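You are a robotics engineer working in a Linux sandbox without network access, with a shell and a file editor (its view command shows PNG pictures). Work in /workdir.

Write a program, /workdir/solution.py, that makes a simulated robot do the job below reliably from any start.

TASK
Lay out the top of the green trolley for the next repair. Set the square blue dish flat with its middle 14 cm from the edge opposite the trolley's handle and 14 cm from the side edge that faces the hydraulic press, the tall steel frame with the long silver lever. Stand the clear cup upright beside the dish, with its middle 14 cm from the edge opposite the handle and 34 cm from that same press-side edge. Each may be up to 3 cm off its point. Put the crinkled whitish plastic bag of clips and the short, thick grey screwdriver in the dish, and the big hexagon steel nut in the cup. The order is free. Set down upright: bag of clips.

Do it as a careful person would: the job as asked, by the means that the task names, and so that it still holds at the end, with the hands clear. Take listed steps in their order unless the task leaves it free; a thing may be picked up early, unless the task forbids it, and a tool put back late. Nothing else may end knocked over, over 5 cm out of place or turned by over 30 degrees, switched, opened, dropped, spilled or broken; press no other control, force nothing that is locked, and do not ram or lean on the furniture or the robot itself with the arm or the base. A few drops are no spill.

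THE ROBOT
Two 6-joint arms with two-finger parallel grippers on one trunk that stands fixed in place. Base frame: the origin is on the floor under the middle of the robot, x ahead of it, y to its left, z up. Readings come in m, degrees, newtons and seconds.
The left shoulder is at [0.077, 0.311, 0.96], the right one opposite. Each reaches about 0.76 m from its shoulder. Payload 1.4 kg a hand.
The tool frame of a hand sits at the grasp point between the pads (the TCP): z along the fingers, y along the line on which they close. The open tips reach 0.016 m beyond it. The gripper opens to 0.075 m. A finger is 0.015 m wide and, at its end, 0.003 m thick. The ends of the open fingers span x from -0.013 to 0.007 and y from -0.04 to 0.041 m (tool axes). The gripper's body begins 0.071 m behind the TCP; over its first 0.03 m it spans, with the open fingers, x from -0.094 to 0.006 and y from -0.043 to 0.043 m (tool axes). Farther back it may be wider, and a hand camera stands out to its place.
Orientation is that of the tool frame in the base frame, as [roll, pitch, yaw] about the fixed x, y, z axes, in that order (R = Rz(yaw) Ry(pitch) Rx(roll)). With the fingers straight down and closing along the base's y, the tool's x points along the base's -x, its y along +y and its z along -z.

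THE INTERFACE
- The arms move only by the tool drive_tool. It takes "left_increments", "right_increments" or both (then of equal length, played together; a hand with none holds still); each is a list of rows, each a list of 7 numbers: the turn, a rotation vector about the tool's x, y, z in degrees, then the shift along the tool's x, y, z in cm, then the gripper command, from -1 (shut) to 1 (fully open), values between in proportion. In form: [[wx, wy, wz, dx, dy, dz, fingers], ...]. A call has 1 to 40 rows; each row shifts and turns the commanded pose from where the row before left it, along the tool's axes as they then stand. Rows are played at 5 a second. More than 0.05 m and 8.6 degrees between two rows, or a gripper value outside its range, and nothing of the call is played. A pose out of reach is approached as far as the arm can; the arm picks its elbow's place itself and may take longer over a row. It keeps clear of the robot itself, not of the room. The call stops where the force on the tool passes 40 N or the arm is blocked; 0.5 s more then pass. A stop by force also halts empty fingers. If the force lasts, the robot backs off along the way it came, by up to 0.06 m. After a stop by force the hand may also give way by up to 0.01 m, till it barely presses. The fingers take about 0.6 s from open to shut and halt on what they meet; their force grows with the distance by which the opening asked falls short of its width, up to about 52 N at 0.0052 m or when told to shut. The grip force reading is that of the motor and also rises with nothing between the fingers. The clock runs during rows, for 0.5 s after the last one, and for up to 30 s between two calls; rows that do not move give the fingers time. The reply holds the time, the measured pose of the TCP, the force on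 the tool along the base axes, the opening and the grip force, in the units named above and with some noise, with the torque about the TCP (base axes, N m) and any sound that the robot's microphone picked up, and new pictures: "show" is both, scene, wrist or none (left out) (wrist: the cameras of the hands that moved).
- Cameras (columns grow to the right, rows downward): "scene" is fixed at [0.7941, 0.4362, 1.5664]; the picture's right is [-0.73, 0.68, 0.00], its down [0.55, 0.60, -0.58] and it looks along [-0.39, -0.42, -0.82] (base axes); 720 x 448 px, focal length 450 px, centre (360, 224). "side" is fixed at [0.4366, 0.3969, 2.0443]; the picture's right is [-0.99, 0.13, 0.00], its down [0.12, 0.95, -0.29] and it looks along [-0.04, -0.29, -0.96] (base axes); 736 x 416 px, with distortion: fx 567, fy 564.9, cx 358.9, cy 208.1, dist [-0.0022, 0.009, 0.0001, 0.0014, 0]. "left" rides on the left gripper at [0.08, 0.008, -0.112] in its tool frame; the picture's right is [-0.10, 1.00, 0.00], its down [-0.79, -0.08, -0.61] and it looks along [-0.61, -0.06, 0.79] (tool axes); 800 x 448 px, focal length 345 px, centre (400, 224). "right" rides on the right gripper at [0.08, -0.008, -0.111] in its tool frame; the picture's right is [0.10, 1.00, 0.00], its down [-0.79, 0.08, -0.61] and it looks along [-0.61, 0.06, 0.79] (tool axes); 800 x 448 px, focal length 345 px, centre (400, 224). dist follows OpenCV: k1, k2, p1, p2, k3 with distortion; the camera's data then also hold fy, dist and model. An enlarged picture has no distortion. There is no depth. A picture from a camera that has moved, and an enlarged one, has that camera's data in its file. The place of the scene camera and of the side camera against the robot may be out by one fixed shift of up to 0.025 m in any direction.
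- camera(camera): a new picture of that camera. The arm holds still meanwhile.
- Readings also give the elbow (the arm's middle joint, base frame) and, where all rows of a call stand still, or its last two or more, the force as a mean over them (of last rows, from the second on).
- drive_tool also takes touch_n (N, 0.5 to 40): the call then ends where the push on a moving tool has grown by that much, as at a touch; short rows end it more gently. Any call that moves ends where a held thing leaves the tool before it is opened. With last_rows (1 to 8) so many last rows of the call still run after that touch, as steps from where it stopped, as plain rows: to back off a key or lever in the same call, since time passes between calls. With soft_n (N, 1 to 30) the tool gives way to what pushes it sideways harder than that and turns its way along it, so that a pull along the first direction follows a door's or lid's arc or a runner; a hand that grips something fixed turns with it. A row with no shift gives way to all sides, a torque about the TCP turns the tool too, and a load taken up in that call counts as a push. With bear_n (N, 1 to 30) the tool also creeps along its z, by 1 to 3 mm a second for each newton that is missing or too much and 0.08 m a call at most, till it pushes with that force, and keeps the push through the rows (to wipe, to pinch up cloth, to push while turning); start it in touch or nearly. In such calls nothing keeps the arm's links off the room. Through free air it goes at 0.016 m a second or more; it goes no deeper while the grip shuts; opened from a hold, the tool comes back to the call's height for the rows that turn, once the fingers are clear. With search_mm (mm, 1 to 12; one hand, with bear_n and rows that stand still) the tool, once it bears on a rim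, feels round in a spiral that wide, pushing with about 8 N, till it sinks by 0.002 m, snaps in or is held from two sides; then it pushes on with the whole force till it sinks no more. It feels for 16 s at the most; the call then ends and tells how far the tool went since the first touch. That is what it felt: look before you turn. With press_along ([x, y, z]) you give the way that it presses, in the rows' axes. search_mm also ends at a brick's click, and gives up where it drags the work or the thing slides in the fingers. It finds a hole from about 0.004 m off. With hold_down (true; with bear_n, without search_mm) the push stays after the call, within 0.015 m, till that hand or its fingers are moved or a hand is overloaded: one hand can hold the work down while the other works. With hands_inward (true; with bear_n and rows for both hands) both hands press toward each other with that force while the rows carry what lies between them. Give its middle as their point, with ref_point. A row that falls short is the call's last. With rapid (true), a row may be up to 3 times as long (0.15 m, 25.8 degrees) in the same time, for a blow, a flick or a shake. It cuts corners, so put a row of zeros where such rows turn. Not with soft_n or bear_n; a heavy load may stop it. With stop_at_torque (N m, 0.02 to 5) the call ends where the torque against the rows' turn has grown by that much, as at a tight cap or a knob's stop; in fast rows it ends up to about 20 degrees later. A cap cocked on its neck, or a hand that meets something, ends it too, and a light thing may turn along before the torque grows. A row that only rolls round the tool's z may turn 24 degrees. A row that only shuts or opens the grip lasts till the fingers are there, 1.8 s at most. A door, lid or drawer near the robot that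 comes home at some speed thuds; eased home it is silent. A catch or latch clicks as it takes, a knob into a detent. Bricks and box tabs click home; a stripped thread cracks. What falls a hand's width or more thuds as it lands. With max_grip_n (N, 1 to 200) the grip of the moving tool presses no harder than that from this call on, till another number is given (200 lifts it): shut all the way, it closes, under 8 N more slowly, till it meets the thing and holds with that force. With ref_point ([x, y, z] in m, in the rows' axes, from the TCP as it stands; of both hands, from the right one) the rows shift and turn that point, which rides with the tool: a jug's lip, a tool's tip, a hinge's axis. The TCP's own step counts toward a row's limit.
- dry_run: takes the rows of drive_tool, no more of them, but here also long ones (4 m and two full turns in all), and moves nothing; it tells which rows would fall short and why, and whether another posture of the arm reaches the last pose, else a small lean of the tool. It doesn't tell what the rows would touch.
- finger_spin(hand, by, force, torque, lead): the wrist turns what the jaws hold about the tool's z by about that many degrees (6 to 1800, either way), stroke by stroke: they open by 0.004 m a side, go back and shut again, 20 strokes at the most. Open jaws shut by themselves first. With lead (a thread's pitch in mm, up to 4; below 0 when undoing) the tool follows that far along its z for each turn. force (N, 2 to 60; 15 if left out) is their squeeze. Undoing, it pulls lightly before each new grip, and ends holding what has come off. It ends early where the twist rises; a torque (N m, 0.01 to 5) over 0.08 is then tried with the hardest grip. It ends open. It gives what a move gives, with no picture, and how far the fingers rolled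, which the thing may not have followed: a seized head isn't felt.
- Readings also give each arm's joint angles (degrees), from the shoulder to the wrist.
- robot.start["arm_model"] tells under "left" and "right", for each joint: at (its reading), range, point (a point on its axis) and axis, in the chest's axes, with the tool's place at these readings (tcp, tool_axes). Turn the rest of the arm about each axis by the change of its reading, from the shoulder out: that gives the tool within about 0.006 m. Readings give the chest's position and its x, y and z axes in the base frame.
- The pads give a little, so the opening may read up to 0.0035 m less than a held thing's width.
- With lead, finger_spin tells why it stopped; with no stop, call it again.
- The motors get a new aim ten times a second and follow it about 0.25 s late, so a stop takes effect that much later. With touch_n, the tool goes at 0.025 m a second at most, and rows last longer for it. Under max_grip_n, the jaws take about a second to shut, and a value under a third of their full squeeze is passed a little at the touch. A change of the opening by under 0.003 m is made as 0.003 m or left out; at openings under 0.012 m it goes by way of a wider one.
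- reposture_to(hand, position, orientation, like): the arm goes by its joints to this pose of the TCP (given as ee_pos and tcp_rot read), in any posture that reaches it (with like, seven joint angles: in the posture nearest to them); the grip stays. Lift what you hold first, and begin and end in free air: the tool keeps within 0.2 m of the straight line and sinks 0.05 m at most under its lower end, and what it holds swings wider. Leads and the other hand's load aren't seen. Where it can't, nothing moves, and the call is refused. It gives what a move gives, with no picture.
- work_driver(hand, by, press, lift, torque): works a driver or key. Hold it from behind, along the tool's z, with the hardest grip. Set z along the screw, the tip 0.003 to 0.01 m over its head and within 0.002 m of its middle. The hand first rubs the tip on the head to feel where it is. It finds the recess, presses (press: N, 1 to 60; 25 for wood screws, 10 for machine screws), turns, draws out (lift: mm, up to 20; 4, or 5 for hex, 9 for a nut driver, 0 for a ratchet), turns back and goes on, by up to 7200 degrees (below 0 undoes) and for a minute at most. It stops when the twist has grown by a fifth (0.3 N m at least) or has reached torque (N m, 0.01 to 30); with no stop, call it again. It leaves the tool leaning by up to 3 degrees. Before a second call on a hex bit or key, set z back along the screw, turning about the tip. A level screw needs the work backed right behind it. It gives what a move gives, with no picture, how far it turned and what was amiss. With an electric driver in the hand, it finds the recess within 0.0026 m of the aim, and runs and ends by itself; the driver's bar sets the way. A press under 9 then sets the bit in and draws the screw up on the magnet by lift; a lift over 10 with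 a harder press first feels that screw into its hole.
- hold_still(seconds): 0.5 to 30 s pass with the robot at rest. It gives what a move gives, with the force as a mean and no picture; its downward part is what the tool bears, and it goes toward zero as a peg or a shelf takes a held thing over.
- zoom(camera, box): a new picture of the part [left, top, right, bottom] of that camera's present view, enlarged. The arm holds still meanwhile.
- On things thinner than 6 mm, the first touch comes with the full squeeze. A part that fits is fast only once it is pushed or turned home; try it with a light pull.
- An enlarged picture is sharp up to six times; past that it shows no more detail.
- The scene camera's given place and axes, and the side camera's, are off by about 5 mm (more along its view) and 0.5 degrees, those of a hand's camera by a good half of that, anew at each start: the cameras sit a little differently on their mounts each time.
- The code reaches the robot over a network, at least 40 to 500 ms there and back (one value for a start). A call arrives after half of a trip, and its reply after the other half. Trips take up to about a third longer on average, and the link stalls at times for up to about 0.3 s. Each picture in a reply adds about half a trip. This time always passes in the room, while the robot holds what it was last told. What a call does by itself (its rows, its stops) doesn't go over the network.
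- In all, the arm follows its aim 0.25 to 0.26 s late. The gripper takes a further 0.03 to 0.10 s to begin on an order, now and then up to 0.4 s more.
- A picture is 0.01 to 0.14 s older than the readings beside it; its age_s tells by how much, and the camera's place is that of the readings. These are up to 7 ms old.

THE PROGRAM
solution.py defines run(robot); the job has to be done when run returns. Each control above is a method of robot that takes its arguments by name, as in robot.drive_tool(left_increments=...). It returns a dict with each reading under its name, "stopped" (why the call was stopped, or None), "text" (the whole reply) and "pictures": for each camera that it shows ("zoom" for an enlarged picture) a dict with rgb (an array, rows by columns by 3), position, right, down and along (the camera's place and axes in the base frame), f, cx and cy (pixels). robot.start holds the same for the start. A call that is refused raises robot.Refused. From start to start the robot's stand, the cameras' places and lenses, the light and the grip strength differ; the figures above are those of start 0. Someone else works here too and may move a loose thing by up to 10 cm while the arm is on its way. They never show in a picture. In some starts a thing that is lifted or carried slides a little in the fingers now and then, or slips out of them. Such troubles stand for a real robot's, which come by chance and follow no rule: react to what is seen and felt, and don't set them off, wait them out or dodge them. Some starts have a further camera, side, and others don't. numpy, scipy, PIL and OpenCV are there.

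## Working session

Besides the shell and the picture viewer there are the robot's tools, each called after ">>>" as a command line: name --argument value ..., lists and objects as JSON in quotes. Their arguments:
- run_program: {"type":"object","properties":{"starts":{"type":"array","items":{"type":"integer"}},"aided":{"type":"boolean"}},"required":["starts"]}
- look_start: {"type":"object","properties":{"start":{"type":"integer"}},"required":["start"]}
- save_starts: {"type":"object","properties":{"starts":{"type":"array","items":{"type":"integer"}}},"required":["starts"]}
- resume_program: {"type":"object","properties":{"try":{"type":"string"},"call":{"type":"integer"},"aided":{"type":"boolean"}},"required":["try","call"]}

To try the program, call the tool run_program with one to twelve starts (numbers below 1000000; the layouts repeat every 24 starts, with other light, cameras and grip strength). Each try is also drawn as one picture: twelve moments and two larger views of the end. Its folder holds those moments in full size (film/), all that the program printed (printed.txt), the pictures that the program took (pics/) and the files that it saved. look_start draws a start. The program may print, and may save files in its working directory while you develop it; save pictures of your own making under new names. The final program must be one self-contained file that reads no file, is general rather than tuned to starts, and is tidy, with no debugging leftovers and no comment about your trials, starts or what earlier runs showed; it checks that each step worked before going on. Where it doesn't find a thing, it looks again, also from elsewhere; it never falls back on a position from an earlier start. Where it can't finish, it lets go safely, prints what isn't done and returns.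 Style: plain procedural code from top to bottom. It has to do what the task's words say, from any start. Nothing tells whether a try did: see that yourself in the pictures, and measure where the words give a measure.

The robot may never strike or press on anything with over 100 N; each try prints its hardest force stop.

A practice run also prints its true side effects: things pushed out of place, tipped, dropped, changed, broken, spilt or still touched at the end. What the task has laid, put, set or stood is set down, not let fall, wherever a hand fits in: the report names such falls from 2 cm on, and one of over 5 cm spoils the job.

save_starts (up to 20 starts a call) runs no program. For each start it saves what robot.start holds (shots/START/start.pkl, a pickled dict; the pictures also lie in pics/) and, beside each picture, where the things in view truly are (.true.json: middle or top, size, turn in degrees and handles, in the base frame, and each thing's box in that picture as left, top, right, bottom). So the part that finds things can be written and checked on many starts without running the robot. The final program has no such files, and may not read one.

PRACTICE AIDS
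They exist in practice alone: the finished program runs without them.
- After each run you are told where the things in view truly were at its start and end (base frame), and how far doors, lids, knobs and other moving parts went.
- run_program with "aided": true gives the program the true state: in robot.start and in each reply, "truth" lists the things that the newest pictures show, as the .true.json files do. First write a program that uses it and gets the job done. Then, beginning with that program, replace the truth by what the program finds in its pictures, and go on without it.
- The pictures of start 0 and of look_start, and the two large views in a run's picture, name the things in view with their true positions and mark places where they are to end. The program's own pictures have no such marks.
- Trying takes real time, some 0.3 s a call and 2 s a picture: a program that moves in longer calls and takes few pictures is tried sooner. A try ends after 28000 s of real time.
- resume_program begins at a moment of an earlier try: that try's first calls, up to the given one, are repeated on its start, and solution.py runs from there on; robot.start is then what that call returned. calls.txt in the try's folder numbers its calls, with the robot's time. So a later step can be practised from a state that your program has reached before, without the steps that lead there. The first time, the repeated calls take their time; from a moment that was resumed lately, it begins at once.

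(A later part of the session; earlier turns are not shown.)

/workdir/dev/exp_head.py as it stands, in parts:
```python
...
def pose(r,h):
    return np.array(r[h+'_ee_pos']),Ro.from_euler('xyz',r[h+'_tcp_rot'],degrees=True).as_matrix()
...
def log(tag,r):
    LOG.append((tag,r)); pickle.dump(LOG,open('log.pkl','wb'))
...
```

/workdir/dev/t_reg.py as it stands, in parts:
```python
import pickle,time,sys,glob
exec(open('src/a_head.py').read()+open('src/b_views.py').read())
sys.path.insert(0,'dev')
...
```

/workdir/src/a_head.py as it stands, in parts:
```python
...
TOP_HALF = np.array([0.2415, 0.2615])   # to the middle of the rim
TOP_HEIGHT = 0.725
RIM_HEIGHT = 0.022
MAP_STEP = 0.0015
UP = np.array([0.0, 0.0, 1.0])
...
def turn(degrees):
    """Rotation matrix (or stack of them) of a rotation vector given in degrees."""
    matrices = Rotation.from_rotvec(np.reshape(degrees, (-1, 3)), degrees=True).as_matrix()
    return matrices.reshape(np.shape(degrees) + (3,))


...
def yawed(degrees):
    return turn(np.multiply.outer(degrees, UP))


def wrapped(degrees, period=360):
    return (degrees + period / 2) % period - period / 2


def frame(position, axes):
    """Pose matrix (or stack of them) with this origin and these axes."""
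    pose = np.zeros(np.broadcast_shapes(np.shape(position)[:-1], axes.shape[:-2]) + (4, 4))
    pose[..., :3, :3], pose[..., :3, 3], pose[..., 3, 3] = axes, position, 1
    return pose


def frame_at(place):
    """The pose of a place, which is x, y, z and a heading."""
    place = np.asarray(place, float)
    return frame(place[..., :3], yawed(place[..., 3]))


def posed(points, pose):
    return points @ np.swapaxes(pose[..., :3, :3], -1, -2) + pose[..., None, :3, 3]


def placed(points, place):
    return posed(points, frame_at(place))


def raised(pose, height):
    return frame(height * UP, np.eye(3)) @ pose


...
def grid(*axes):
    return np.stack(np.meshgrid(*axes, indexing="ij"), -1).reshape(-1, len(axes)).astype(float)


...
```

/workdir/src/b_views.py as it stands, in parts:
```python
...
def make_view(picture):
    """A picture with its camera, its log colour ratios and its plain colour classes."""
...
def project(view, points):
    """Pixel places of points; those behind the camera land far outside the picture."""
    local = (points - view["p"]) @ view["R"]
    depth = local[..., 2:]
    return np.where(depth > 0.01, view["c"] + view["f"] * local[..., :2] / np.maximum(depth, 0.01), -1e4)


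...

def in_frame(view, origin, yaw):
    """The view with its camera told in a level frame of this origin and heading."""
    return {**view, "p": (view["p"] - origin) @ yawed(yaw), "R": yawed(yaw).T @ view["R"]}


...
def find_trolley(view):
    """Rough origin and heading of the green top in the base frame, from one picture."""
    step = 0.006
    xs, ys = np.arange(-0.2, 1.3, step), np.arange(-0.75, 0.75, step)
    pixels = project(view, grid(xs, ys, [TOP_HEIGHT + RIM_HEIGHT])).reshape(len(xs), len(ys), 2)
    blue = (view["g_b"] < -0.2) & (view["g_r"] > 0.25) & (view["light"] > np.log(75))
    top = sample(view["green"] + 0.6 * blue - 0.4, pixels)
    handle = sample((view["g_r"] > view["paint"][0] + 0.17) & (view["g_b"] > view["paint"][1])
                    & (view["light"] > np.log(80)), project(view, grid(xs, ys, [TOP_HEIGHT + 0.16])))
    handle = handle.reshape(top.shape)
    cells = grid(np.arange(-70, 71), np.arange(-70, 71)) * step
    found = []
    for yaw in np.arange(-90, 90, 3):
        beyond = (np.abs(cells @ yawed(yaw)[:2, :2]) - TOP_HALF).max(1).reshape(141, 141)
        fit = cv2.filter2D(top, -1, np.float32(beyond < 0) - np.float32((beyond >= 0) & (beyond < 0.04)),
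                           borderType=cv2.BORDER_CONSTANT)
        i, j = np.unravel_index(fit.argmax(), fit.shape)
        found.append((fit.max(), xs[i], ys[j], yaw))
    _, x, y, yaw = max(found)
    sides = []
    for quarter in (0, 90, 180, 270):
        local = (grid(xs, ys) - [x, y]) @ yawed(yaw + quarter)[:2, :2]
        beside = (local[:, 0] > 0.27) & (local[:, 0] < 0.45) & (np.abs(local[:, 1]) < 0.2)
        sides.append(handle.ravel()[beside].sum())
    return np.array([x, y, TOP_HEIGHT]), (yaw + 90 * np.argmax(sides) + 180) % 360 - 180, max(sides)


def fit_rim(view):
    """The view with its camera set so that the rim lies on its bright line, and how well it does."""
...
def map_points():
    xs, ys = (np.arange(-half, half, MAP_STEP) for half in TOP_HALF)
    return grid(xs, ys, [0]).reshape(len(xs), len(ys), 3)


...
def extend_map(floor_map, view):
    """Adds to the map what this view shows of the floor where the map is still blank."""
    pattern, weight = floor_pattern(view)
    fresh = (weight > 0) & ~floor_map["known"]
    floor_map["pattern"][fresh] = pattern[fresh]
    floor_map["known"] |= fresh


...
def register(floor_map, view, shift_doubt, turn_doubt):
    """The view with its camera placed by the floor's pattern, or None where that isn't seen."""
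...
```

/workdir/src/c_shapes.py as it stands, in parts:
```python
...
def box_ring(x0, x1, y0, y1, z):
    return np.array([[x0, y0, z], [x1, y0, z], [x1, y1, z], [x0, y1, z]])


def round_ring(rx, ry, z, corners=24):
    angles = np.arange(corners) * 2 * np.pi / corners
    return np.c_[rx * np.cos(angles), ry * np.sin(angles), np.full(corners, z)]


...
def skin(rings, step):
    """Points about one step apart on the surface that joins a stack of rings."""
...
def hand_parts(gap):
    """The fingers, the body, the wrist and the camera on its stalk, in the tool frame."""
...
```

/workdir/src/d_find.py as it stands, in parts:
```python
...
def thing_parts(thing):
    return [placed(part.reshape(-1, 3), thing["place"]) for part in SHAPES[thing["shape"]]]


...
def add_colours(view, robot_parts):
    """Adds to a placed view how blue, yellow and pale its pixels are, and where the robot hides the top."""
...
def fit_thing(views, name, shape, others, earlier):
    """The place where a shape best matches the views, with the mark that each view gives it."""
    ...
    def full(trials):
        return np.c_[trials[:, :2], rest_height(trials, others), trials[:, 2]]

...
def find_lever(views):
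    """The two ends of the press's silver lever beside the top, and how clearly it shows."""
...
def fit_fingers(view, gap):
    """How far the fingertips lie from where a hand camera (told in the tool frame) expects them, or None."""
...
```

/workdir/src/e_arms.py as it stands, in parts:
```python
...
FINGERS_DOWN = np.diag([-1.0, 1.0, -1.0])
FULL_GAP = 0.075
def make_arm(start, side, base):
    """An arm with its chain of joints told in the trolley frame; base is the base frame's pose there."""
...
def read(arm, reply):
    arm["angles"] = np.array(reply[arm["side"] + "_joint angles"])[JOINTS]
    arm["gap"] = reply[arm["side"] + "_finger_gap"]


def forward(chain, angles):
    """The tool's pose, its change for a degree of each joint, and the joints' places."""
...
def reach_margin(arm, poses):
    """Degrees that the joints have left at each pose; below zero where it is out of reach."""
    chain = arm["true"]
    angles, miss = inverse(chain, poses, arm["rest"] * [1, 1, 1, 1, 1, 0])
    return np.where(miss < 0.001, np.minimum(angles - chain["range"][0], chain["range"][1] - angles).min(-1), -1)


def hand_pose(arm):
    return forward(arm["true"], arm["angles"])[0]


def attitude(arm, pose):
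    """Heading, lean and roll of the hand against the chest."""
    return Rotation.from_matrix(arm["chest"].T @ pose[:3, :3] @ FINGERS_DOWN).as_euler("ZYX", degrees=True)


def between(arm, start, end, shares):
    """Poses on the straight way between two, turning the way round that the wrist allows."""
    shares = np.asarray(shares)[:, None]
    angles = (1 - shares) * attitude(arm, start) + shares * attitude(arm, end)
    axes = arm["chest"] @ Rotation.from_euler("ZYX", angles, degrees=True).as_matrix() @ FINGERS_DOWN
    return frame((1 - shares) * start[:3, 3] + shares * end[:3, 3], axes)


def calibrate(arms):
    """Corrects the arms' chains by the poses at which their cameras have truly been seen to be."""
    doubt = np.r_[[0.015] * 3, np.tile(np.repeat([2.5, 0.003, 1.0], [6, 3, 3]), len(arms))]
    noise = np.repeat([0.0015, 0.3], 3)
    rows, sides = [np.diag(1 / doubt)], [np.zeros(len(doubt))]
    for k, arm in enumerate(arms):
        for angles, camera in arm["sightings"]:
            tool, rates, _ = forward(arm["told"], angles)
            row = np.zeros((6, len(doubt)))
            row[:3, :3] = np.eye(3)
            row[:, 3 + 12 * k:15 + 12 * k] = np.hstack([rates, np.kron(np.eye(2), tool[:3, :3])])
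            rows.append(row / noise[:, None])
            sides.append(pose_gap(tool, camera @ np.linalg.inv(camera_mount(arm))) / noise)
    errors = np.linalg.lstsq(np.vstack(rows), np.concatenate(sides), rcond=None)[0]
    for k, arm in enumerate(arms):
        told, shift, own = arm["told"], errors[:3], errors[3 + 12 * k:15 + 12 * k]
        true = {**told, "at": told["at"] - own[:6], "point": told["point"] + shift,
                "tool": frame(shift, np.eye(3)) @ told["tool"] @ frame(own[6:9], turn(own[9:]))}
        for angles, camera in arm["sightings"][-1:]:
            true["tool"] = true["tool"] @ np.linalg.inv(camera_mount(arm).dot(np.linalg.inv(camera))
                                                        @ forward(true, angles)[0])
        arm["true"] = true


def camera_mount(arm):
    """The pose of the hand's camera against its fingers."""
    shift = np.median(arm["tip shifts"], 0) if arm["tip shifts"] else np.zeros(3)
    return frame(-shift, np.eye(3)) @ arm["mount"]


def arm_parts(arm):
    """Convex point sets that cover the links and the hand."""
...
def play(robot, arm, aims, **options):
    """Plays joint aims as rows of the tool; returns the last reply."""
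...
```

```bash
cd /workdir && python3 - <<'E'
s=open('src/e_arms.py').read()
s=s.replace('''            true["tool"] = true["tool"] @ np.linalg.inv(camera_mount(arm).dot(np.linalg.inv(camera))
                                                        @ forward(true, angles)[0])
''','''            seen = camera @ np.linalg.inv(camera_mount(arm))
            true["tool"] = true["tool"] @ np.linalg.inv(forward(true, angles)[0]) @ seen
''')
open('src/e_arms.py','w').write(s)
s=open('src/b_views.py').read()
s=s.replace('''def in_frame(view, origin, yaw):
    """The view with its camera told in a level frame of this origin and heading."""
    return {**view, "p": (view["p"] - origin) @ yawed(yaw), "R": yawed(yaw).T @ view["R"]}
''','''def camera_pose(view):
    return frame(view["p"], view["R"])


def seen_from(view, pose):
    """The view with its camera at this pose."""
    return {**view, "p": pose[:3, 3], "R": pose[:3, :3]}
''')
s=s.replace('''"""Rough origin and heading of the green top in the base frame, from one picture."""''','''"""Rough place of the green top in the base frame, and how much of its handle the view shows."""''')
s=s.replace('''    return np.array([x, y, TOP_HEIGHT]), (yaw + 90 * np.argmax(sides) + 180) % 360 - 180, max(sides)''','''    return np.array([x, y, TOP_HEIGHT, wrapped(yaw + 90 * np.argmax(sides))]), max(sides)''')
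open('src/b_views.py','w').write(s)
E
cat > src/f_look.py <<'E'
# ---------------------------------------------------------------- looking

NAMES = ("dish", "carton", "cup", "nut", "bag", "screwdriver")
LEAST_MARK = {"dish": 0.15, "carton": 0.15, "cup": 0.45, "nut": 0.7, "bag": 0.25, "screwdriver": 0.3}


class GivingUp(Exception):
    pass


def zoom_box(view):
    """The part of a fixed camera's picture that holds the top and what stands on it."""
    corners = project(view, grid([-0.28, 0.28], [-0.3, 0.3], [0, 0.08]))
    height, width = view["light"].shape
    return np.clip(np.r_[corners.min(0), corners.max(0)], 0, [width, height] * 2).astype(int).tolist()


def set_up(robot):
    """Finds the trolley and the press, maps the top's floor and places the cameras against it."""
    start = robot.start
    wide = {camera: make_view(picture) for camera, picture in start["pictures"].items()}
    fixed = [camera for camera in wide if camera not in ("left", "right")]
    trolley, handle = max((find_trolley(wide[camera]) for camera in fixed), key=lambda found: found[1])
    if handle < 30:
        trolley, handle = max((find_trolley(view) for view in wide.values()), key=lambda found: found[1])
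    if handle < 30:
        raise GivingUp("the trolley and its handle aren't in view")
    base = np.linalg.inv(frame_at(trolley))
    wide = {camera: seen_from(view, base @ camera_pose(view)) for camera, view in wide.items()}
    cells = map_points().shape[:2]
    bench = {"robot": robot, "base": base, "things": {}, "fixed": {}, "lever": [],
             "arms": [make_arm(start, side, base) for side in ("left", "right")],
             "floor": {"pattern": np.zeros(cells, np.float32), "known": np.zeros(cells, bool)}}
    rims = []
    for camera in fixed:
        view = make_view(robot.zoom(camera=camera, box=zoom_box(wide[camera]))["pictures"]["zoom"])
        told = base @ camera_pose(view)
        rims.append((*fit_rim(seen_from(view, told)), camera, told))
    for view, quality, camera, told in sorted(rims, key=lambda rim: -rim[1]):
        if bench["fixed"]:
            view = register(bench["floor"], seen_from(view, told), 0.02, 1.5)
        if view is not None and (bench["fixed"] or quality > 0.12):
            extend_map(bench["floor"], view)
            bench["fixed"][camera] = {"box": zoom_box(wide[camera]), "pose": camera_pose(view)}
            wide[camera] = seen_from(wide[camera], camera_pose(view) @ np.linalg.inv(told) @ camera_pose(wide[camera]))
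    if not bench["fixed"]:
        raise GivingUp("the rim of the trolley's top isn't seen")
    for arm in bench["arms"]:
        arm["mount"] = np.linalg.inv(hand_pose(arm)) @ camera_pose(wide[arm["side"]])
    hands = [place_hand_view(bench, arm, wide[arm["side"]]) for arm in bench["arms"]]
    lever, clarity = find_lever([wide[camera] for camera in bench["fixed"]] + [view for view in hands if view])
    if clarity < 0.2:
        raise GivingUp("the press's lever isn't seen")
    bench["press side"] = np.sign(lever[0, 1])
    lever = lever + np.outer([-0.1, 0.4], lever[1] - lever[0])
    bench["lever"] = [np.vstack([end + round_ring(0.014, 0.014, 0, 8)[:, ::-1] for end in lever])]
    return bench


def place_hand_view(bench, arm, view):
    """Places a hand's picture by the floor's pattern and corrects the arm by it; None where it can't."""
    if arm["gap"] > 0.02 and arm["fingers"] > -1 and len(arm["tip shifts"]) < 5:
        shift = fit_fingers(seen_from(view, arm["mount"]), arm["gap"])
        arm["tip shifts"] += [] if shift is None else [shift]
    view = seen_from(view, hand_pose(arm) @ camera_mount(arm))
    for doubt in ((0.005, 1.5), (0.015, 4)) if arm["sightings"] else ((0.02, 4),):
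        registered = register(bench["floor"], view, *doubt)
        if registered is not None:
            arm["sightings"].append((arm["angles"], camera_pose(registered)))
            calibrate(bench["arms"])
            return registered
    return None


def look(bench, arms, fixed=True):
    """New views, placed and coloured, from the cameras of these hands and from the fixed ones."""
    robot, views = bench["robot"], []
    for arm in arms:
        picture = play(robot, arm, arm["aim"][None], show="wrist")["pictures"][arm["side"]]
        view = place_hand_view(bench, arm, make_view(picture))
        if view is not None:
            other = [part for each in bench["arms"] if each is not arm for part in arm_parts(each)]
            views.append(add_colours(view, arm_parts(arm)[:3] + other + bench["lever"]))
    for camera, known in bench["fixed"].items() if fixed else ():
        view = seen_from(make_view(robot.zoom(camera=camera, box=known["box"])["pictures"]["zoom"]), known["pose"])
        extend_map(bench["floor"], view)
        views.append(add_colours(view, [part for arm in bench["arms"] for part in arm_parts(arm)] + bench["lever"]))
    return views


def locate(bench, views, names):
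    """Brings the places of these things up to date; returns those that are no longer where they were."""
    things, moved = bench["things"], []
    for name in names if views else ():
        earlier = things.get(name)
        found = fit_thing(views, name, name, {key: things[key] for key in things if key != name}, earlier)
        if found["marks"].max() < LEAST_MARK[name]:
            if earlier is not None:
                earlier["seen"] = False
            continue
        if earlier is not None:
            swing = wrapped(found["place"][3] - earlier["place"][3], SYMMETRY[name])
            found["place"][3] = earlier["place"][3] + swing
            if np.linalg.norm(found["place"][:2] - earlier["place"][:2]) > 0.012 or abs(swing) > 12:
                moved.append(name)
        things[name] = {**found, "seen": True}
    return moved


E
cat > src/g_plan.py <<'E'
# ---------------------------------------------------------------- planning

# Where the fingers pinch each thing (in its own frame, closing along y), how wide they open for it,
# the least and most opening at which they hold it, and with what force.
GRIPS = {
    "dish": {"spots": [(x, 0.097, 0.0165) for x in (0, -0.03, 0.03)], "every": 90,
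             "opening": 0.03, "held": (0.0, 0.012), "force": 40},
    "cup": {"spots": [(0, 0.0405, 0.087)], "every": 15, "opening": 0.026, "held": (0.0, 0.01), "force": 14},
    "bag": {"spots": [(x, 0, 0.058) for x in (0, -0.015, 0.015)], "every": 360,
            "opening": FULL_GAP, "held": (0.02, 0.062), "force": 14},
    "screwdriver": {"spots": [(x, 0, 0.015) for x in (-0.018, -0.03, -0.005)], "every": 360,
                    "opening": 0.06, "held": (0.025, 0.047), "force": 25},
    "nut": {"spots": [(0, 0, 0.021)], "every": 60, "opening": 0.05, "held": (0.021, 0.036), "force": 30},
}
PINCH = np.array([0, 0, 0.008])   # in the tool frame
ROOM_HALF, ROOM_CELL, ROOM_LEVEL = 0.4, 0.0025, 0.003
AMPLE = 0.02


def map_room(bench, left_out):
    """For each height, the level distance to the nearest obstacle that reaches up to it."""
    rim = np.array([box_ring(-TOP_HALF[0], TOP_HALF[0], -TOP_HALF[1], TOP_HALF[1], RIM_HEIGHT)] * 2)
    posts = grid(*(np.r_[-half + np.arange(0, 0.022, 0.002), half - np.arange(0, 0.022, 0.002)] for half in TOP_HALF),
                 [RIM_HEIGHT])
    points = [skin(rim, 0.002), posts]
    for name, thing in bench["things"].items():
        if name not in left_out:
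            with_flap = [1, 1, 1.5 if name == "carton" else 1]
            points.append(placed(SKINS[thing["shape"]] * with_flap, thing["place"]))
    points = np.vstack(points)
    places = np.arange(-ROOM_HALF, ROOM_HALF, ROOM_CELL) + ROOM_CELL / 2
    heights = np.zeros((len(places), len(places)))
    np.maximum.at(heights, tuple(((points[:, :2] + ROOM_HALF) / ROOM_CELL).astype(int).T), points[:, 2])
    heights[places > TOP_HALF[0] + 0.015] = 0.21
    heights[:, places * bench["press side"] > TOP_HALF[1] + 0.035] = 0.22
    levels = []
    for level in np.arange(0, 0.23, ROOM_LEVEL):
        free = np.uint8(heights < max(level - 0.002, 0.005))
        levels.append(cv2.distanceTransform(free, cv2.DIST_L2, 5) - cv2.distanceTransform(1 - free, cv2.DIST_L2, 5))
    return (np.minimum(levels, 200) - 0.5) * ROOM_CELL


def clearance(room, points, poses):
    """The least level distance between these points and any obstacle, at each of a stack of poses."""
    least = []
    for chunk in np.array_split(poses, 1 + len(poses) // 200):
        cells = (posed(points, chunk) + [ROOM_HALF, ROOM_HALF, 0]) / [ROOM_CELL, ROOM_CELL, ROOM_LEVEL]
        i, j, k = np.moveaxis(np.clip(cells.astype(int), 0, np.roll(room.shape, -1) - 1), -1, 0)
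        least.append(room[k, i, j].min(-1))
    return np.concatenate(least)


def hand_points(gap):
    return np.vstack([skin(part, 0.005 if k < 2 else 0.012) for k, part in enumerate(hand_parts(gap))])


def thing_points(shape):
    """Points on a thing's sides and sole."""
    parts = SHAPES[shape]
    soles = [skin(np.array([part[0], part[0] * 0 + part[0].mean(0)]), 0.012) for part in parts]
    return np.vstack([skin(part, 0.007) for part in parts] + soles)


def holds_on(name):
    """Poses of the hand against a thing in which it can hold it, and how much each is disliked."""
    grip, holds, dislikes = GRIPS[name], [], []
    for (k, spot), around, heading, lean in itertools.product(
            enumerate(grip["spots"]), range(0, 360, grip["every"]), (0, 180), (10, 20, 30, 40)):
        axes = yawed(heading) @ turn([0, -lean, 0]) @ FINGERS_DOWN
        holds.append(frame_at([0, 0, 0, around]) @ frame(spot - axes @ PINCH, axes))
        dislikes.append(0.003 * (k > 0) + 0.00008 * abs(lean - 18))
    return np.array(holds), np.array(dislikes)


def plan_carry(room, arm, name, hold, start, goal):
    """The lowest roomy way for the hand from above one pose to above another, with its worth; or None."""
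    points = np.vstack([hand_points(GRIPS[name]["held"][1]), posed(thing_points(name), np.linalg.inv(hold))])
    floor = max(start[2, 3], goal[2, 3])
    aside = np.cross(UP, goal[:3, 3] - start[:3, 3])
    aside /= np.linalg.norm(aside) + 1e-9
    ways = []
    for lift in (0.012, 0.045, 0.06, 0.12, 0.15):
        first, last = (raised(pose, max(floor - pose[2, 3], lift)) for pose in (start, goal))
        centres = (first + last) @ np.linalg.inv(hold) / 2
        for offset, turned in itertools.product((0, -0.04, 0.04, -0.08, 0.08), (0.5, 0, 1)):
            halfway = between(arm, first, last, [turned])[0] @ np.linalg.inv(hold)
            via = frame(centres[:3, 3] + offset * aside, halfway[:3, :3]) @ hold
            poses = np.vstack([between(arm, a, b, np.linspace(0, 1, 8)) for a, b in ((first, via), (via, last))])
            sagged = raised(poses, -0.01)
            room_left = clearance(room, points, sagged)
            if room_left.min() > 0.002:
                worth = (np.minimum(room_left, AMPLE).mean() + min(room_left.min(), AMPLE)
                         - 0.15 * lift - 0.02 * abs(offset) - 0.001 * (turned != 0.5))
                ways.append((worth, [first, via, last], poses))
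    for worth, way, poses in sorted(ways, key=lambda way: -way[0])[:4]:
        if reach_margin(arm, poses).min() >= 0:
            return worth, way
    return None


def plan_move(bench, name, goals, dislikes, in_hand=None):
    """The best arm, hold, goal and way to bring a thing to one of the goals, or None.

    in_hand is the arm and the hold where the thing has already been taken up."""
    thing = frame_at(bench["things"][name]["place"])
    room = map_room(bench, [name] + contents(bench, name))
    hand = hand_points(GRIPS[name]["opening"])
    goal_room = clearance(room, thing_points(name), frame_at(goals))
    goals, dislikes, goal_room = (each[goal_room > 0.002] for each in (goals, dislikes, goal_room))
    options = []
    for arm in bench["arms"] if in_hand is None else in_hand[:1]:
        holds, hold_dislikes = holds_on(name) if in_hand is None else (in_hand[1][None], np.zeros(1))
        pick_room, pick_reach = np.full(len(holds), AMPLE), np.full(len(holds), 10)
        if in_hand is None:
            pick_room = clearance(room, hand, thing @ holds)
            pick_reach = reach_margin(arm, raised(thing @ holds, 0.03))
        h, g = np.nonzero(((pick_room > 0.002) & (pick_reach >= 0))[:, None] & np.ones(len(goals), bool))
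        if len(h) == 0:
            continue
        puts = frame_at(goals[g]) @ holds[h]
        rooms = np.minimum([pick_room[h], clearance(room, hand, puts), goal_room[g]], AMPLE)
        reach = np.minimum(pick_reach[h], reach_margin(arm, raised(puts, 0.03)))
        worth = (rooms.min(0) + 0.5 * rooms.sum(0) + 0.0006 * np.minimum(reach, 10) - hold_dislikes[h] - dislikes[g]
                 - 0.00003 * np.abs(wrapped(goals[g, 3] - bench["things"][name]["place"][3])))
        options += [(worth[k], arm, holds[h[k]], goals[g[k]])
                    for k in np.flatnonzero((rooms.min(0) > 0.002) & (reach >= 0))]
    plans = []
    for worth, arm, hold, goal in sorted(options, key=lambda option: -option[0])[:30]:
        carry = plan_carry(room, arm, name, hold, thing @ hold, frame_at(goal) @ hold)
        if carry is not None:
            plans.append({"worth": worth + carry[0], "arm": arm, "hold": hold, "goal": goal, "way": carry[1]})
        if len(plans) == 4:
            break
    return max(plans, key=lambda plan: plan["worth"], default=None)


# ---------------------------------------------------------------- the job

HOMES = {"bag": "dish", "screwdriver": "dish", "nut": "cup"}
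FROM_PRESS_SIDE = {"dish": 0.14, "cup": 0.34}
FROM_FAR_EDGE = 0.14


def asked_spot(bench, name):
    edge = TOP_HALF + RIM_HALF_WIDTH
    return np.array([FROM_FAR_EDGE - edge[0], bench["press side"] * (edge[1] - FROM_PRESS_SIDE[name])])


def is_in(bench, name, home):
    things = bench["things"]
    if name not in things or home not in things:
        return False
    inverse_home = np.linalg.inv(frame_at(things[home]["place"]))
    if home == "cup":
        return np.linalg.norm(posed(things[name]["place"][None, :3], inverse_home)[0, :2]) < CUP_FOOT
    points = posed(placed(SKINS[things[name]["shape"]], things[name]["place"]), inverse_home)
    return np.abs(points[:, :2]).max() < DISH_HALF + 0.003


def contents(bench, home):
    return [name for name in HOMES if home in FROM_PRESS_SIDE and is_in(bench, name, home)]


def is_done(bench, name):
    if name in HOMES:
        return is_in(bench, name, HOMES[name])
    return name in bench["things"] and np.linalg.norm(bench["things"][name]["place"][:2] - asked_spot(bench, name)) < 0.014


def goals_of(bench, name):
    """The places at which a thing may end, and how much each is disliked."""
    things = bench["things"]
    if name not in HOMES:
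        headings = np.arange(0, 360, 90) if name == "dish" else things[name]["place"][3] + np.arange(0, 360, 15)
        return grid(*asked_spot(bench, name)[:, None], [0], headings), np.zeros(len(headings))
    home = things[HOMES[name]]["place"]
    if name == "nut":
        spots = np.vstack([placed(grid([0, 0.006, -0.006], [0], [0.04, 0.046, 0.052]), [*home[:3], 0]) for _ in range(1)])
        goals = np.array([[*spot, heading] for spot in spots for heading in np.arange(0, 360, 15)])
        return goals, goals[:, 2] * 1.5
    across = (0.05,) if name == "bag" and not is_done(bench, "screwdriver") else (0.05, 0.04, 0.025, 0)
    goals = [[*placed(np.array([[0, side * y, DISH_FLOOR]]), home + [0, 0, 0, heading])[0], home[3] + heading]
             for heading in range(0, 360, 90) for side in (-1, 1) for y in across]
    return np.array(goals), np.zeros(len(goals))


E
sed -i 's/^RIM_HEIGHT = 0.022/RIM_HEIGHT, RIM_HALF_WIDTH = 0.022, 0.004/' src/a_head.py
cat > dev/load.py <<'E'
import pickle,time,sys,glob,os,json
PARTS=sorted(glob.glob('/workdir/src/*.py'))
exec(compile(''.join(open(p).read() for p in PARTS),'/workdir/dev/_all.py','exec'))
open('/workdir/dev/_all.py','w').write(''.join(open(p).read() for p in PARTS))
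np.set_printoptions(precision=3,suppress=True,linewidth=220)
NM={'dish':'weight tray','cup':'mixing cup','bag':'bag of clips','screwdriver':'stubby screwdriver','nut':'nut','carton':'open carton'}
def overlay(v,things):
    im=np.zeros((448,800,3),np.uint8); r=v['rgb'].astype(np.uint8).copy(); r[v['hidden']]//=2; im[:r.shape[0],:r.shape[1]]=r
    for n,t in things.items():
        for P in thing_parts(t):
            u=project(v,P)
            if u.min()>-5000: cv2.polylines(im,[cv2.convexHull(np.int32(u*16))],True,(255,0,255) if t.get('seen',1) else (255,0,0),1,cv2.LINE_AA,4)
    return im
E
cat > dev/t_plan.py <<'E'
exec(open('dev/load.py').read())
class Fake:
    def __init__(s,L): s.start=L[0][1]; s.L=L
    def zoom(s,camera,box): return s.L[1 if camera=='scene' else 2][1]
    def drive_tool(s,**k): return s.start
for f in sorted(glob.glob('runs/005*/log.pkl'))[:int(sys.argv[1])]:
    L=pickle.load(open(f,'rb')); t0=time.time()
    b=set_up(Fake(L)); V=look(b,b['arms']); locate(b,V,NAMES)
    print(f,len(V),'%.1fs'%(time.time()-t0),b['press side'],b['lever'][0].reshape(2,-1,3).mean(1).ravel(),[len(a['tip shifts']) for a in b['arms']])
    cv2.imwrite('dev/t.png',np.vstack([overlay(v,b['things']) for v in V])[...,::-1])
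    for n in ('dish','bag','screwdriver','cup','nut'):
        t0=time.time(); p=plan_move(b,n,*goals_of(b,n))
        if p is None: print('  ',n,None); continue
        pick=frame_at(b['things'][n]['place'])@p['hold']; put=frame_at(p['goal'])@p['hold']; a=p['arm']
        room=map_room(b,[n]); hp=hand_points(GRIPS[n]['opening'])
        print('  %-12s'%n,a['side'],'%.3f'%p['worth'],'pick',pick[:3,3],attitude(a,pick)[:2].round(),'put',put[:3,3],attitude(a,put)[:2].round(),'via',p['way'][1][:3,3],attitude(a,p['way'][1])[0].round(),'room',clearance(room,hp,np.array([pick,put])),'reach',reach_margin(a,np.array([pick,put])).round(),'%.1fs'%(time.time()-t0))
        b['things'][n]['place']=p['goal']
E
python3 dev/t_plan.py 3
```

```text
runs/005_start0/log.pkl 4 8.8s 1.0 [-0.25   0.318  0.081  0.5    0.315  0.211] [0, 2]
  dish         left 0.086 pick [-0.012  0.137  0.024] [-90. -10.] put [-0.107  0.028  0.024] [ -0. -10.] via [-0.08   0.063  0.069] -45.0 room [0.036 0.03 ] reach [40. 53.] 1.5s
  bag          right 0.088 pick [-0.068 -0.136  0.066] [  2. -20.] put [-0.108  0.075  0.069] [ -0. -20.] via [-0.128 -0.037  0.112] 1.0 room [0.033 0.101] reach [64. 36.] 2.1s
   screwdriver None
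  cup          right 0.094 pick [ 0.012 -0.031  0.095] [ 30. -20.] put [-0.128 -0.041  0.095] [ 30. -20.] via [-0.058 -0.036  0.107] 30.0 room [0.096 0.071] reach [36. 60.] 2.1s
   nut None
runs/005_start1/log.pkl 4 9.0s 1.0 [-0.25   0.316  0.081  0.5    0.311  0.22 ] [0, 2]
  dish         left 0.085 pick [-0.012  0.109  0.023] [-90. -30.] put [-0.202  0.1    0.023] [-90. -30.] via [-0.107  0.104  0.035] -90.0 room [0.026 0.016] reach [24. 56.] 1.6s
  bag          right 0.088 pick [-0.068 -0.134  0.066] [ -0. -20.] put [-0.108  0.075  0.069] [  0. -20.] via [-0.127 -0.037  0.112] -0.0 room [0.033 0.101] reach [52. 29.] 1.7s
  screwdriver  right 0.050 pick [-0.106 -0.214  0.021] [  4. -40.] put [-0.129  0.166  0.024] [  0. -40.] via [-0.117 -0.024  0.143] 2.0 room [0.006 0.009] reach [43. 45.] 2.5s
  cup          right 0.093 pick [ 0.02  -0.026  0.094] [ 15. -30.] put [-0.12  -0.036  0.094] [ 15. -30.] via [-0.05  -0.031  0.106] 15.0 room [0.099 0.067] reach [36. 66.] 1.7s
   nut None
runs/005_start11/log.pkl 4 9.1s 1.0 [-0.25   0.317  0.081  0.5    0.312  0.217] [0, 0]
  dish         left 0.088 pick [-0.011  0.138  0.024] [-90. -10.] put [-0.202  0.127  0.024] [-90. -10.] via [-0.107  0.132  0.036] -90.0 room [0.034 0.016] reach [41. 48.] 1.7s
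  bag          right 0.087 pick [-0.067 -0.135  0.066] [  4. -20.] put [-0.108  0.075  0.069] [  0. -20.] via [-0.166 -0.045  0.112] 2.0 room [0.035 0.1  ] reach [60. 38.] 1.7s
  screwdriver  right 0.054 pick [-0.106 -0.213  0.021] [  4. -40.] put [-0.129  0.166  0.024] [  0. -40.] via [-0.117 -0.024  0.143] 2.0 room [0.009 0.009] reach [32. 50.] 1.8s
  cup          right 0.094 pick [ 0.021 -0.026  0.095] [ 15. -20.] put [-0.119 -0.036  0.095] [ 15. -20.] via [-0.049 -0.031  0.107] 15.0 room [0.097 0.069] reach [30. 54.] 2.1s
   nut None
```

```bash
cd /workdir && python3 - <<'E'
s=open('src/g_plan.py').read()
a=s.index('# Where the fingers pinch'); b=s.index('PINCH =')
s=s[:a]+'''# Where the fingers pinch each thing (in its own frame, closing along y), how wide they open to take it
# and to let it go, the least and most opening at which they hold it, and with what force.
GRIPS = {
    "dish": {"spots": [(x, 0.097, 0.0165) for x in (0, -0.03, 0.03)], "every": 90,
             "take": 0.03, "free": 0.02, "held": (0.0, 0.012), "force": 40},
    "cup": {"spots": [(0, 0.0405, 0.087)], "every": 15,
            "take": 0.026, "free": 0.024, "held": (0.0, 0.01), "force": 14},
    "bag": {"spots": [(x, 0, 0.058) for x in (0, -0.015, 0.015)], "every": 360,
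            "take": FULL_GAP, "free": FULL_GAP, "held": (0.02, 0.062), "force": 14},
    "screwdriver": {"spots": [(x, 0, 0.015) for x in (-0.018, -0.03, -0.005)], "every": 360,
                    "take": 0.058, "free": 0.054, "held": (0.025, 0.047), "force": 25},
    "nut": {"spots": [(0, 0, 0.022)], "every": 60,
            "take": 0.05, "free": 0.035, "held": (0.021, 0.034), "force": 30},
}
'''+s[b:]
s=s.replace('''    hand = hand_points(GRIPS[name]["opening"])
''','''    taking, freeing = hand_points(GRIPS[name]["take"]), hand_points(GRIPS[name]["free"])
''').replace("clearance(room, hand, thing @ holds)","clearance(room, taking, thing @ holds)").replace("clearance(room, hand, puts)","clearance(room, freeing, puts)")
s=s.replace('''- hold_dislikes[h] - dislikes[g]
                 - 0.00003 * np.abs(wrapped(goals[g, 3] - bench["things"][name]["place"][3])))''','''- hold_dislikes[h] - dislikes[g]
                 - (0.0003 if name == "dish" else 0.00003) * np.abs(wrapped(goals[g, 3] - place[3])))''')
s=s.replace('''    thing = frame_at(bench["things"][name]["place"])
''','''    place = bench["things"][name]["place"]
    thing = frame_at(place)
''')
a=s.index('    if name == "nut":\n        spots')
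s=s[:a]+'''    if name == "nut":
        goals = grid(*home[:2, None], np.arange(0.036, 0.056, 0.003), np.arange(0, 360, 15))
        return goals, goals[:, 2] * 1.5
    waiting = [other for other in ("bag", "screwdriver") if other != name and not is_done(bench, other)]
    goals = np.array([[*placed(np.array([[0, side * y, DISH_FLOOR]]), home + [0, 0, 0, heading])[0], home[3] + heading]
                      for heading in range(0, 360, 90) for side in (-1, 1)
                      for y in ((0.05,) if waiting else (0.05, 0.044, 0.038, 0.025, 0))])
    dislikes = np.zeros(len(goals))
    for other in waiting:
        dislikes -= 0.25 * np.linalg.norm(goals[:, :2] - things[other]["place"][:2], axis=1)
    return goals, dislikes


'''
open('src/g_plan.py','w').write(s)
E
sed -i "s/\['opening'\]/['take']/" dev/t_plan.py; python3 dev/t_plan.py 3
```

```text
runs/005_start0/log.pkl 4 8.6s 1.0 [-0.25   0.318  0.081  0.5    0.315  0.211] [0, 2]
  dish         left 0.094 pick [-0.012  0.137  0.024] [-90. -10.] put [-0.202  0.127  0.024] [-90. -10.] via [-0.107  0.132  0.036] -90.0 room [0.036 0.016] reach [40. 44.] 1.7s
  bag          left 0.184 pick [-0.069 -0.136  0.065] [  2. -30.] put [-0.109  0.175  0.068] [  0. -30.] via [-0.169  0.01   0.111] 1.0 room [0.043 0.054] reach [43. 42.] 2.1s
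  screwdriver  right 0.068 pick [-0.103 -0.215  0.023] [  4. -20.] put [-0.126  0.075  0.026] [  0. -20.] via [-0.155 -0.073  0.069] 2.0 room [0.009 0.011] reach [52. 45.] 1.5s
  cup          right 0.094 pick [ 0.012 -0.031  0.095] [ 30. -20.] put [-0.128 -0.041  0.095] [ 30. -20.] via [-0.058 -0.036  0.107] 30.0 room [0.118 0.171] reach [36. 60.] 2.1s
   nut None
runs/005_start1/log.pkl 4 9.2s 1.0 [-0.25   0.316  0.081  0.5    0.311  0.22 ] [0, 2]
  dish         left 0.090 pick [-0.012  0.109  0.023] [-90. -30.] put [-0.202  0.1    0.023] [-90. -30.] via [-0.107  0.104  0.035] -90.0 room [0.026 0.016] reach [24. 56.] 1.7s
  bag          right 0.180 pick [-0.085 -0.134  0.064] [ -0. -40.] put [-0.126  0.175  0.067] [  0. -40.] via [-0.185  0.011  0.111] -0.0 room [0.063 0.054] reach [56. 33.] 1.8s
  screwdriver  right 0.069 pick [-0.09  -0.213  0.023] [  4. -20.] put [-0.113  0.075  0.026] [  0. -20.] via [-0.142 -0.072  0.069] 2.0 room [0.011 0.011] reach [67. 37.] 1.6s
  cup          right 0.093 pick [ 0.02  -0.026  0.094] [ 15. -30.] put [-0.12  -0.036  0.094] [ 15. -30.] via [-0.05  -0.031  0.106] 15.0 room [0.119 0.167] reach [36. 66.] 1.8s
   nut None
runs/005_start11/log.pkl 4 8.5s 1.0 [-0.25   0.317  0.081  0.5    0.312  0.217] [0, 0]
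  dish         left 0.094 pick [-0.011  0.138  0.024] [-90. -10.] put [-0.202  0.127  0.024] [-90. -10.] via [-0.107  0.132  0.036] -90.0 room [0.034 0.016] reach [41. 48.] 1.6s
  bag          left 0.181 pick [-0.07  -0.135  0.064] [  4. -40.] put [-0.111  0.175  0.067] [  0. -40.] via [-0.169  0.01   0.111] 2.0 room [0.05  0.054] reach [36. 34.] 1.6s
  screwdriver  right 0.072 pick [-0.103 -0.213  0.023] [  4. -20.] put [-0.126  0.075  0.026] [  0. -20.] via [-0.155 -0.072  0.069] 2.0 room [0.011 0.011] reach [54. 47.] 1.4s
  cup          right 0.094 pick [ 0.021 -0.026  0.095] [ 15. -20.] put [-0.119 -0.036  0.095] [ 15. -20.] via [-0.049 -0.031  0.107] 15.0 room [0.124 0.169] reach [30. 54.] 1.9s
   nut None
```

```bash
cd /workdir && cat > dev/t_nut.py <<'E'
exec(open('dev/load.py').read())
b={'things':{'cup':{'shape':'cup','place':np.array([-0.105,-0.075,0,0])}},'press side':1}
room=map_room(b,[])
for gap in (0.029,0.035):
  hp=hand_points(gap)
  for lean in (10,15,20,25,30):
    axes=turn([0,-lean,0])@FINGERS_DOWN
    out=[]
    for z in (0.03,0.035,0.04,0.045,0.05,0.055):
        best=[]
        for dx in (-0.012,-0.008,-0.004,0,0.004,0.008):
            P=frame(np.array([-0.105+dx,-0.075,z+0.022])-axes@PINCH,axes); pts=posed(hp,P); pts=pts[pts[:,2]<0.1]
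            best.append((np.min(0.036+0.06*pts[:,2]-0.001-np.linalg.norm(pts[:,:2]-[-0.105,-0.075],axis=1)),dx,clearance(room,hp,P[None])[0]))
        out.append('%5.1f@%3.0f (%5.1f)'%tuple(1000*np.array(max(best))))
    print(gap,lean,*out)
E
python3 dev/t_nut.py
```

```text
0.029 10  -2.3@ -8 ( -3.7)   0.2@ -8 ( -3.7)   3.8@ -8 ( -3.7)   6.4@ -8 (  2.2)   7.9@ -8 (  4.2)  11.2@ -4 (  5.7)
0.029 15  -1.9@ -4 ( -3.7)   1.1@ -4 ( -3.7)   4.2@ -4 (  1.2)   5.8@ -4 (  2.2)   8.8@ -4 (  5.7)  10.5@ -4 (  7.7)
0.029 20  -1.5@  4 ( -3.7)   0.9@  4 ( -3.7)   3.1@  0 ( -3.7)   6.4@  0 (  2.2)   8.2@  0 (  5.7)  11.5@  0 (  5.7)
0.029 25  -3.2@  8 ( -3.7)   0.3@  8 ( -3.7)   3.8@  8 ( -3.7)   5.5@  8 (  2.2)   9.0@  4 (  3.7)  11.2@  4 (  6.7)
0.029 30 -96.3@  8 ( -3.7)  -3.4@  8 ( -3.7)   0.4@  8 ( -3.7)   4.2@  8 (  1.2)   8.0@  8 (  3.7)   9.8@  4 (  5.7)
0.035 10  -4.4@ -8 ( -3.7)  -2.0@ -8 ( -3.7)   1.3@ -8 ( -3.7)   4.0@ -8 (  1.2)   5.5@ -8 (  2.2)   8.9@ -4 (  4.2)
0.035 15  -4.5@ -4 ( -3.7)  -1.4@ -4 ( -3.7)   1.7@ -4 ( -3.7)   3.6@  0 ( -3.7)   6.3@ -4 (  3.7)   8.0@ -4 (  5.7)
0.035 20  -4.1@  4 ( -3.7)  -1.1@  4 ( -3.7)   0.9@  4 ( -3.7)   3.9@  0 (  1.2)   6.1@  4 (  2.2)   8.9@  0 (  3.7)
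0.035 25  -5.8@  8 ( -3.7)  -2.3@  8 ( -3.7)   1.2@  8 ( -3.7)   3.6@  8 (  1.2)   6.4@  4 (  1.2)   9.0@  4 (  4.2)
0.035 30 -96.3@  8 ( -3.7)  -5.9@  8 ( -3.7)  -2.2@  8 ( -3.7)   1.6@  8 ( -3.7)   5.3@  8 (  1.2)   7.6@  8 (  4.2)
```

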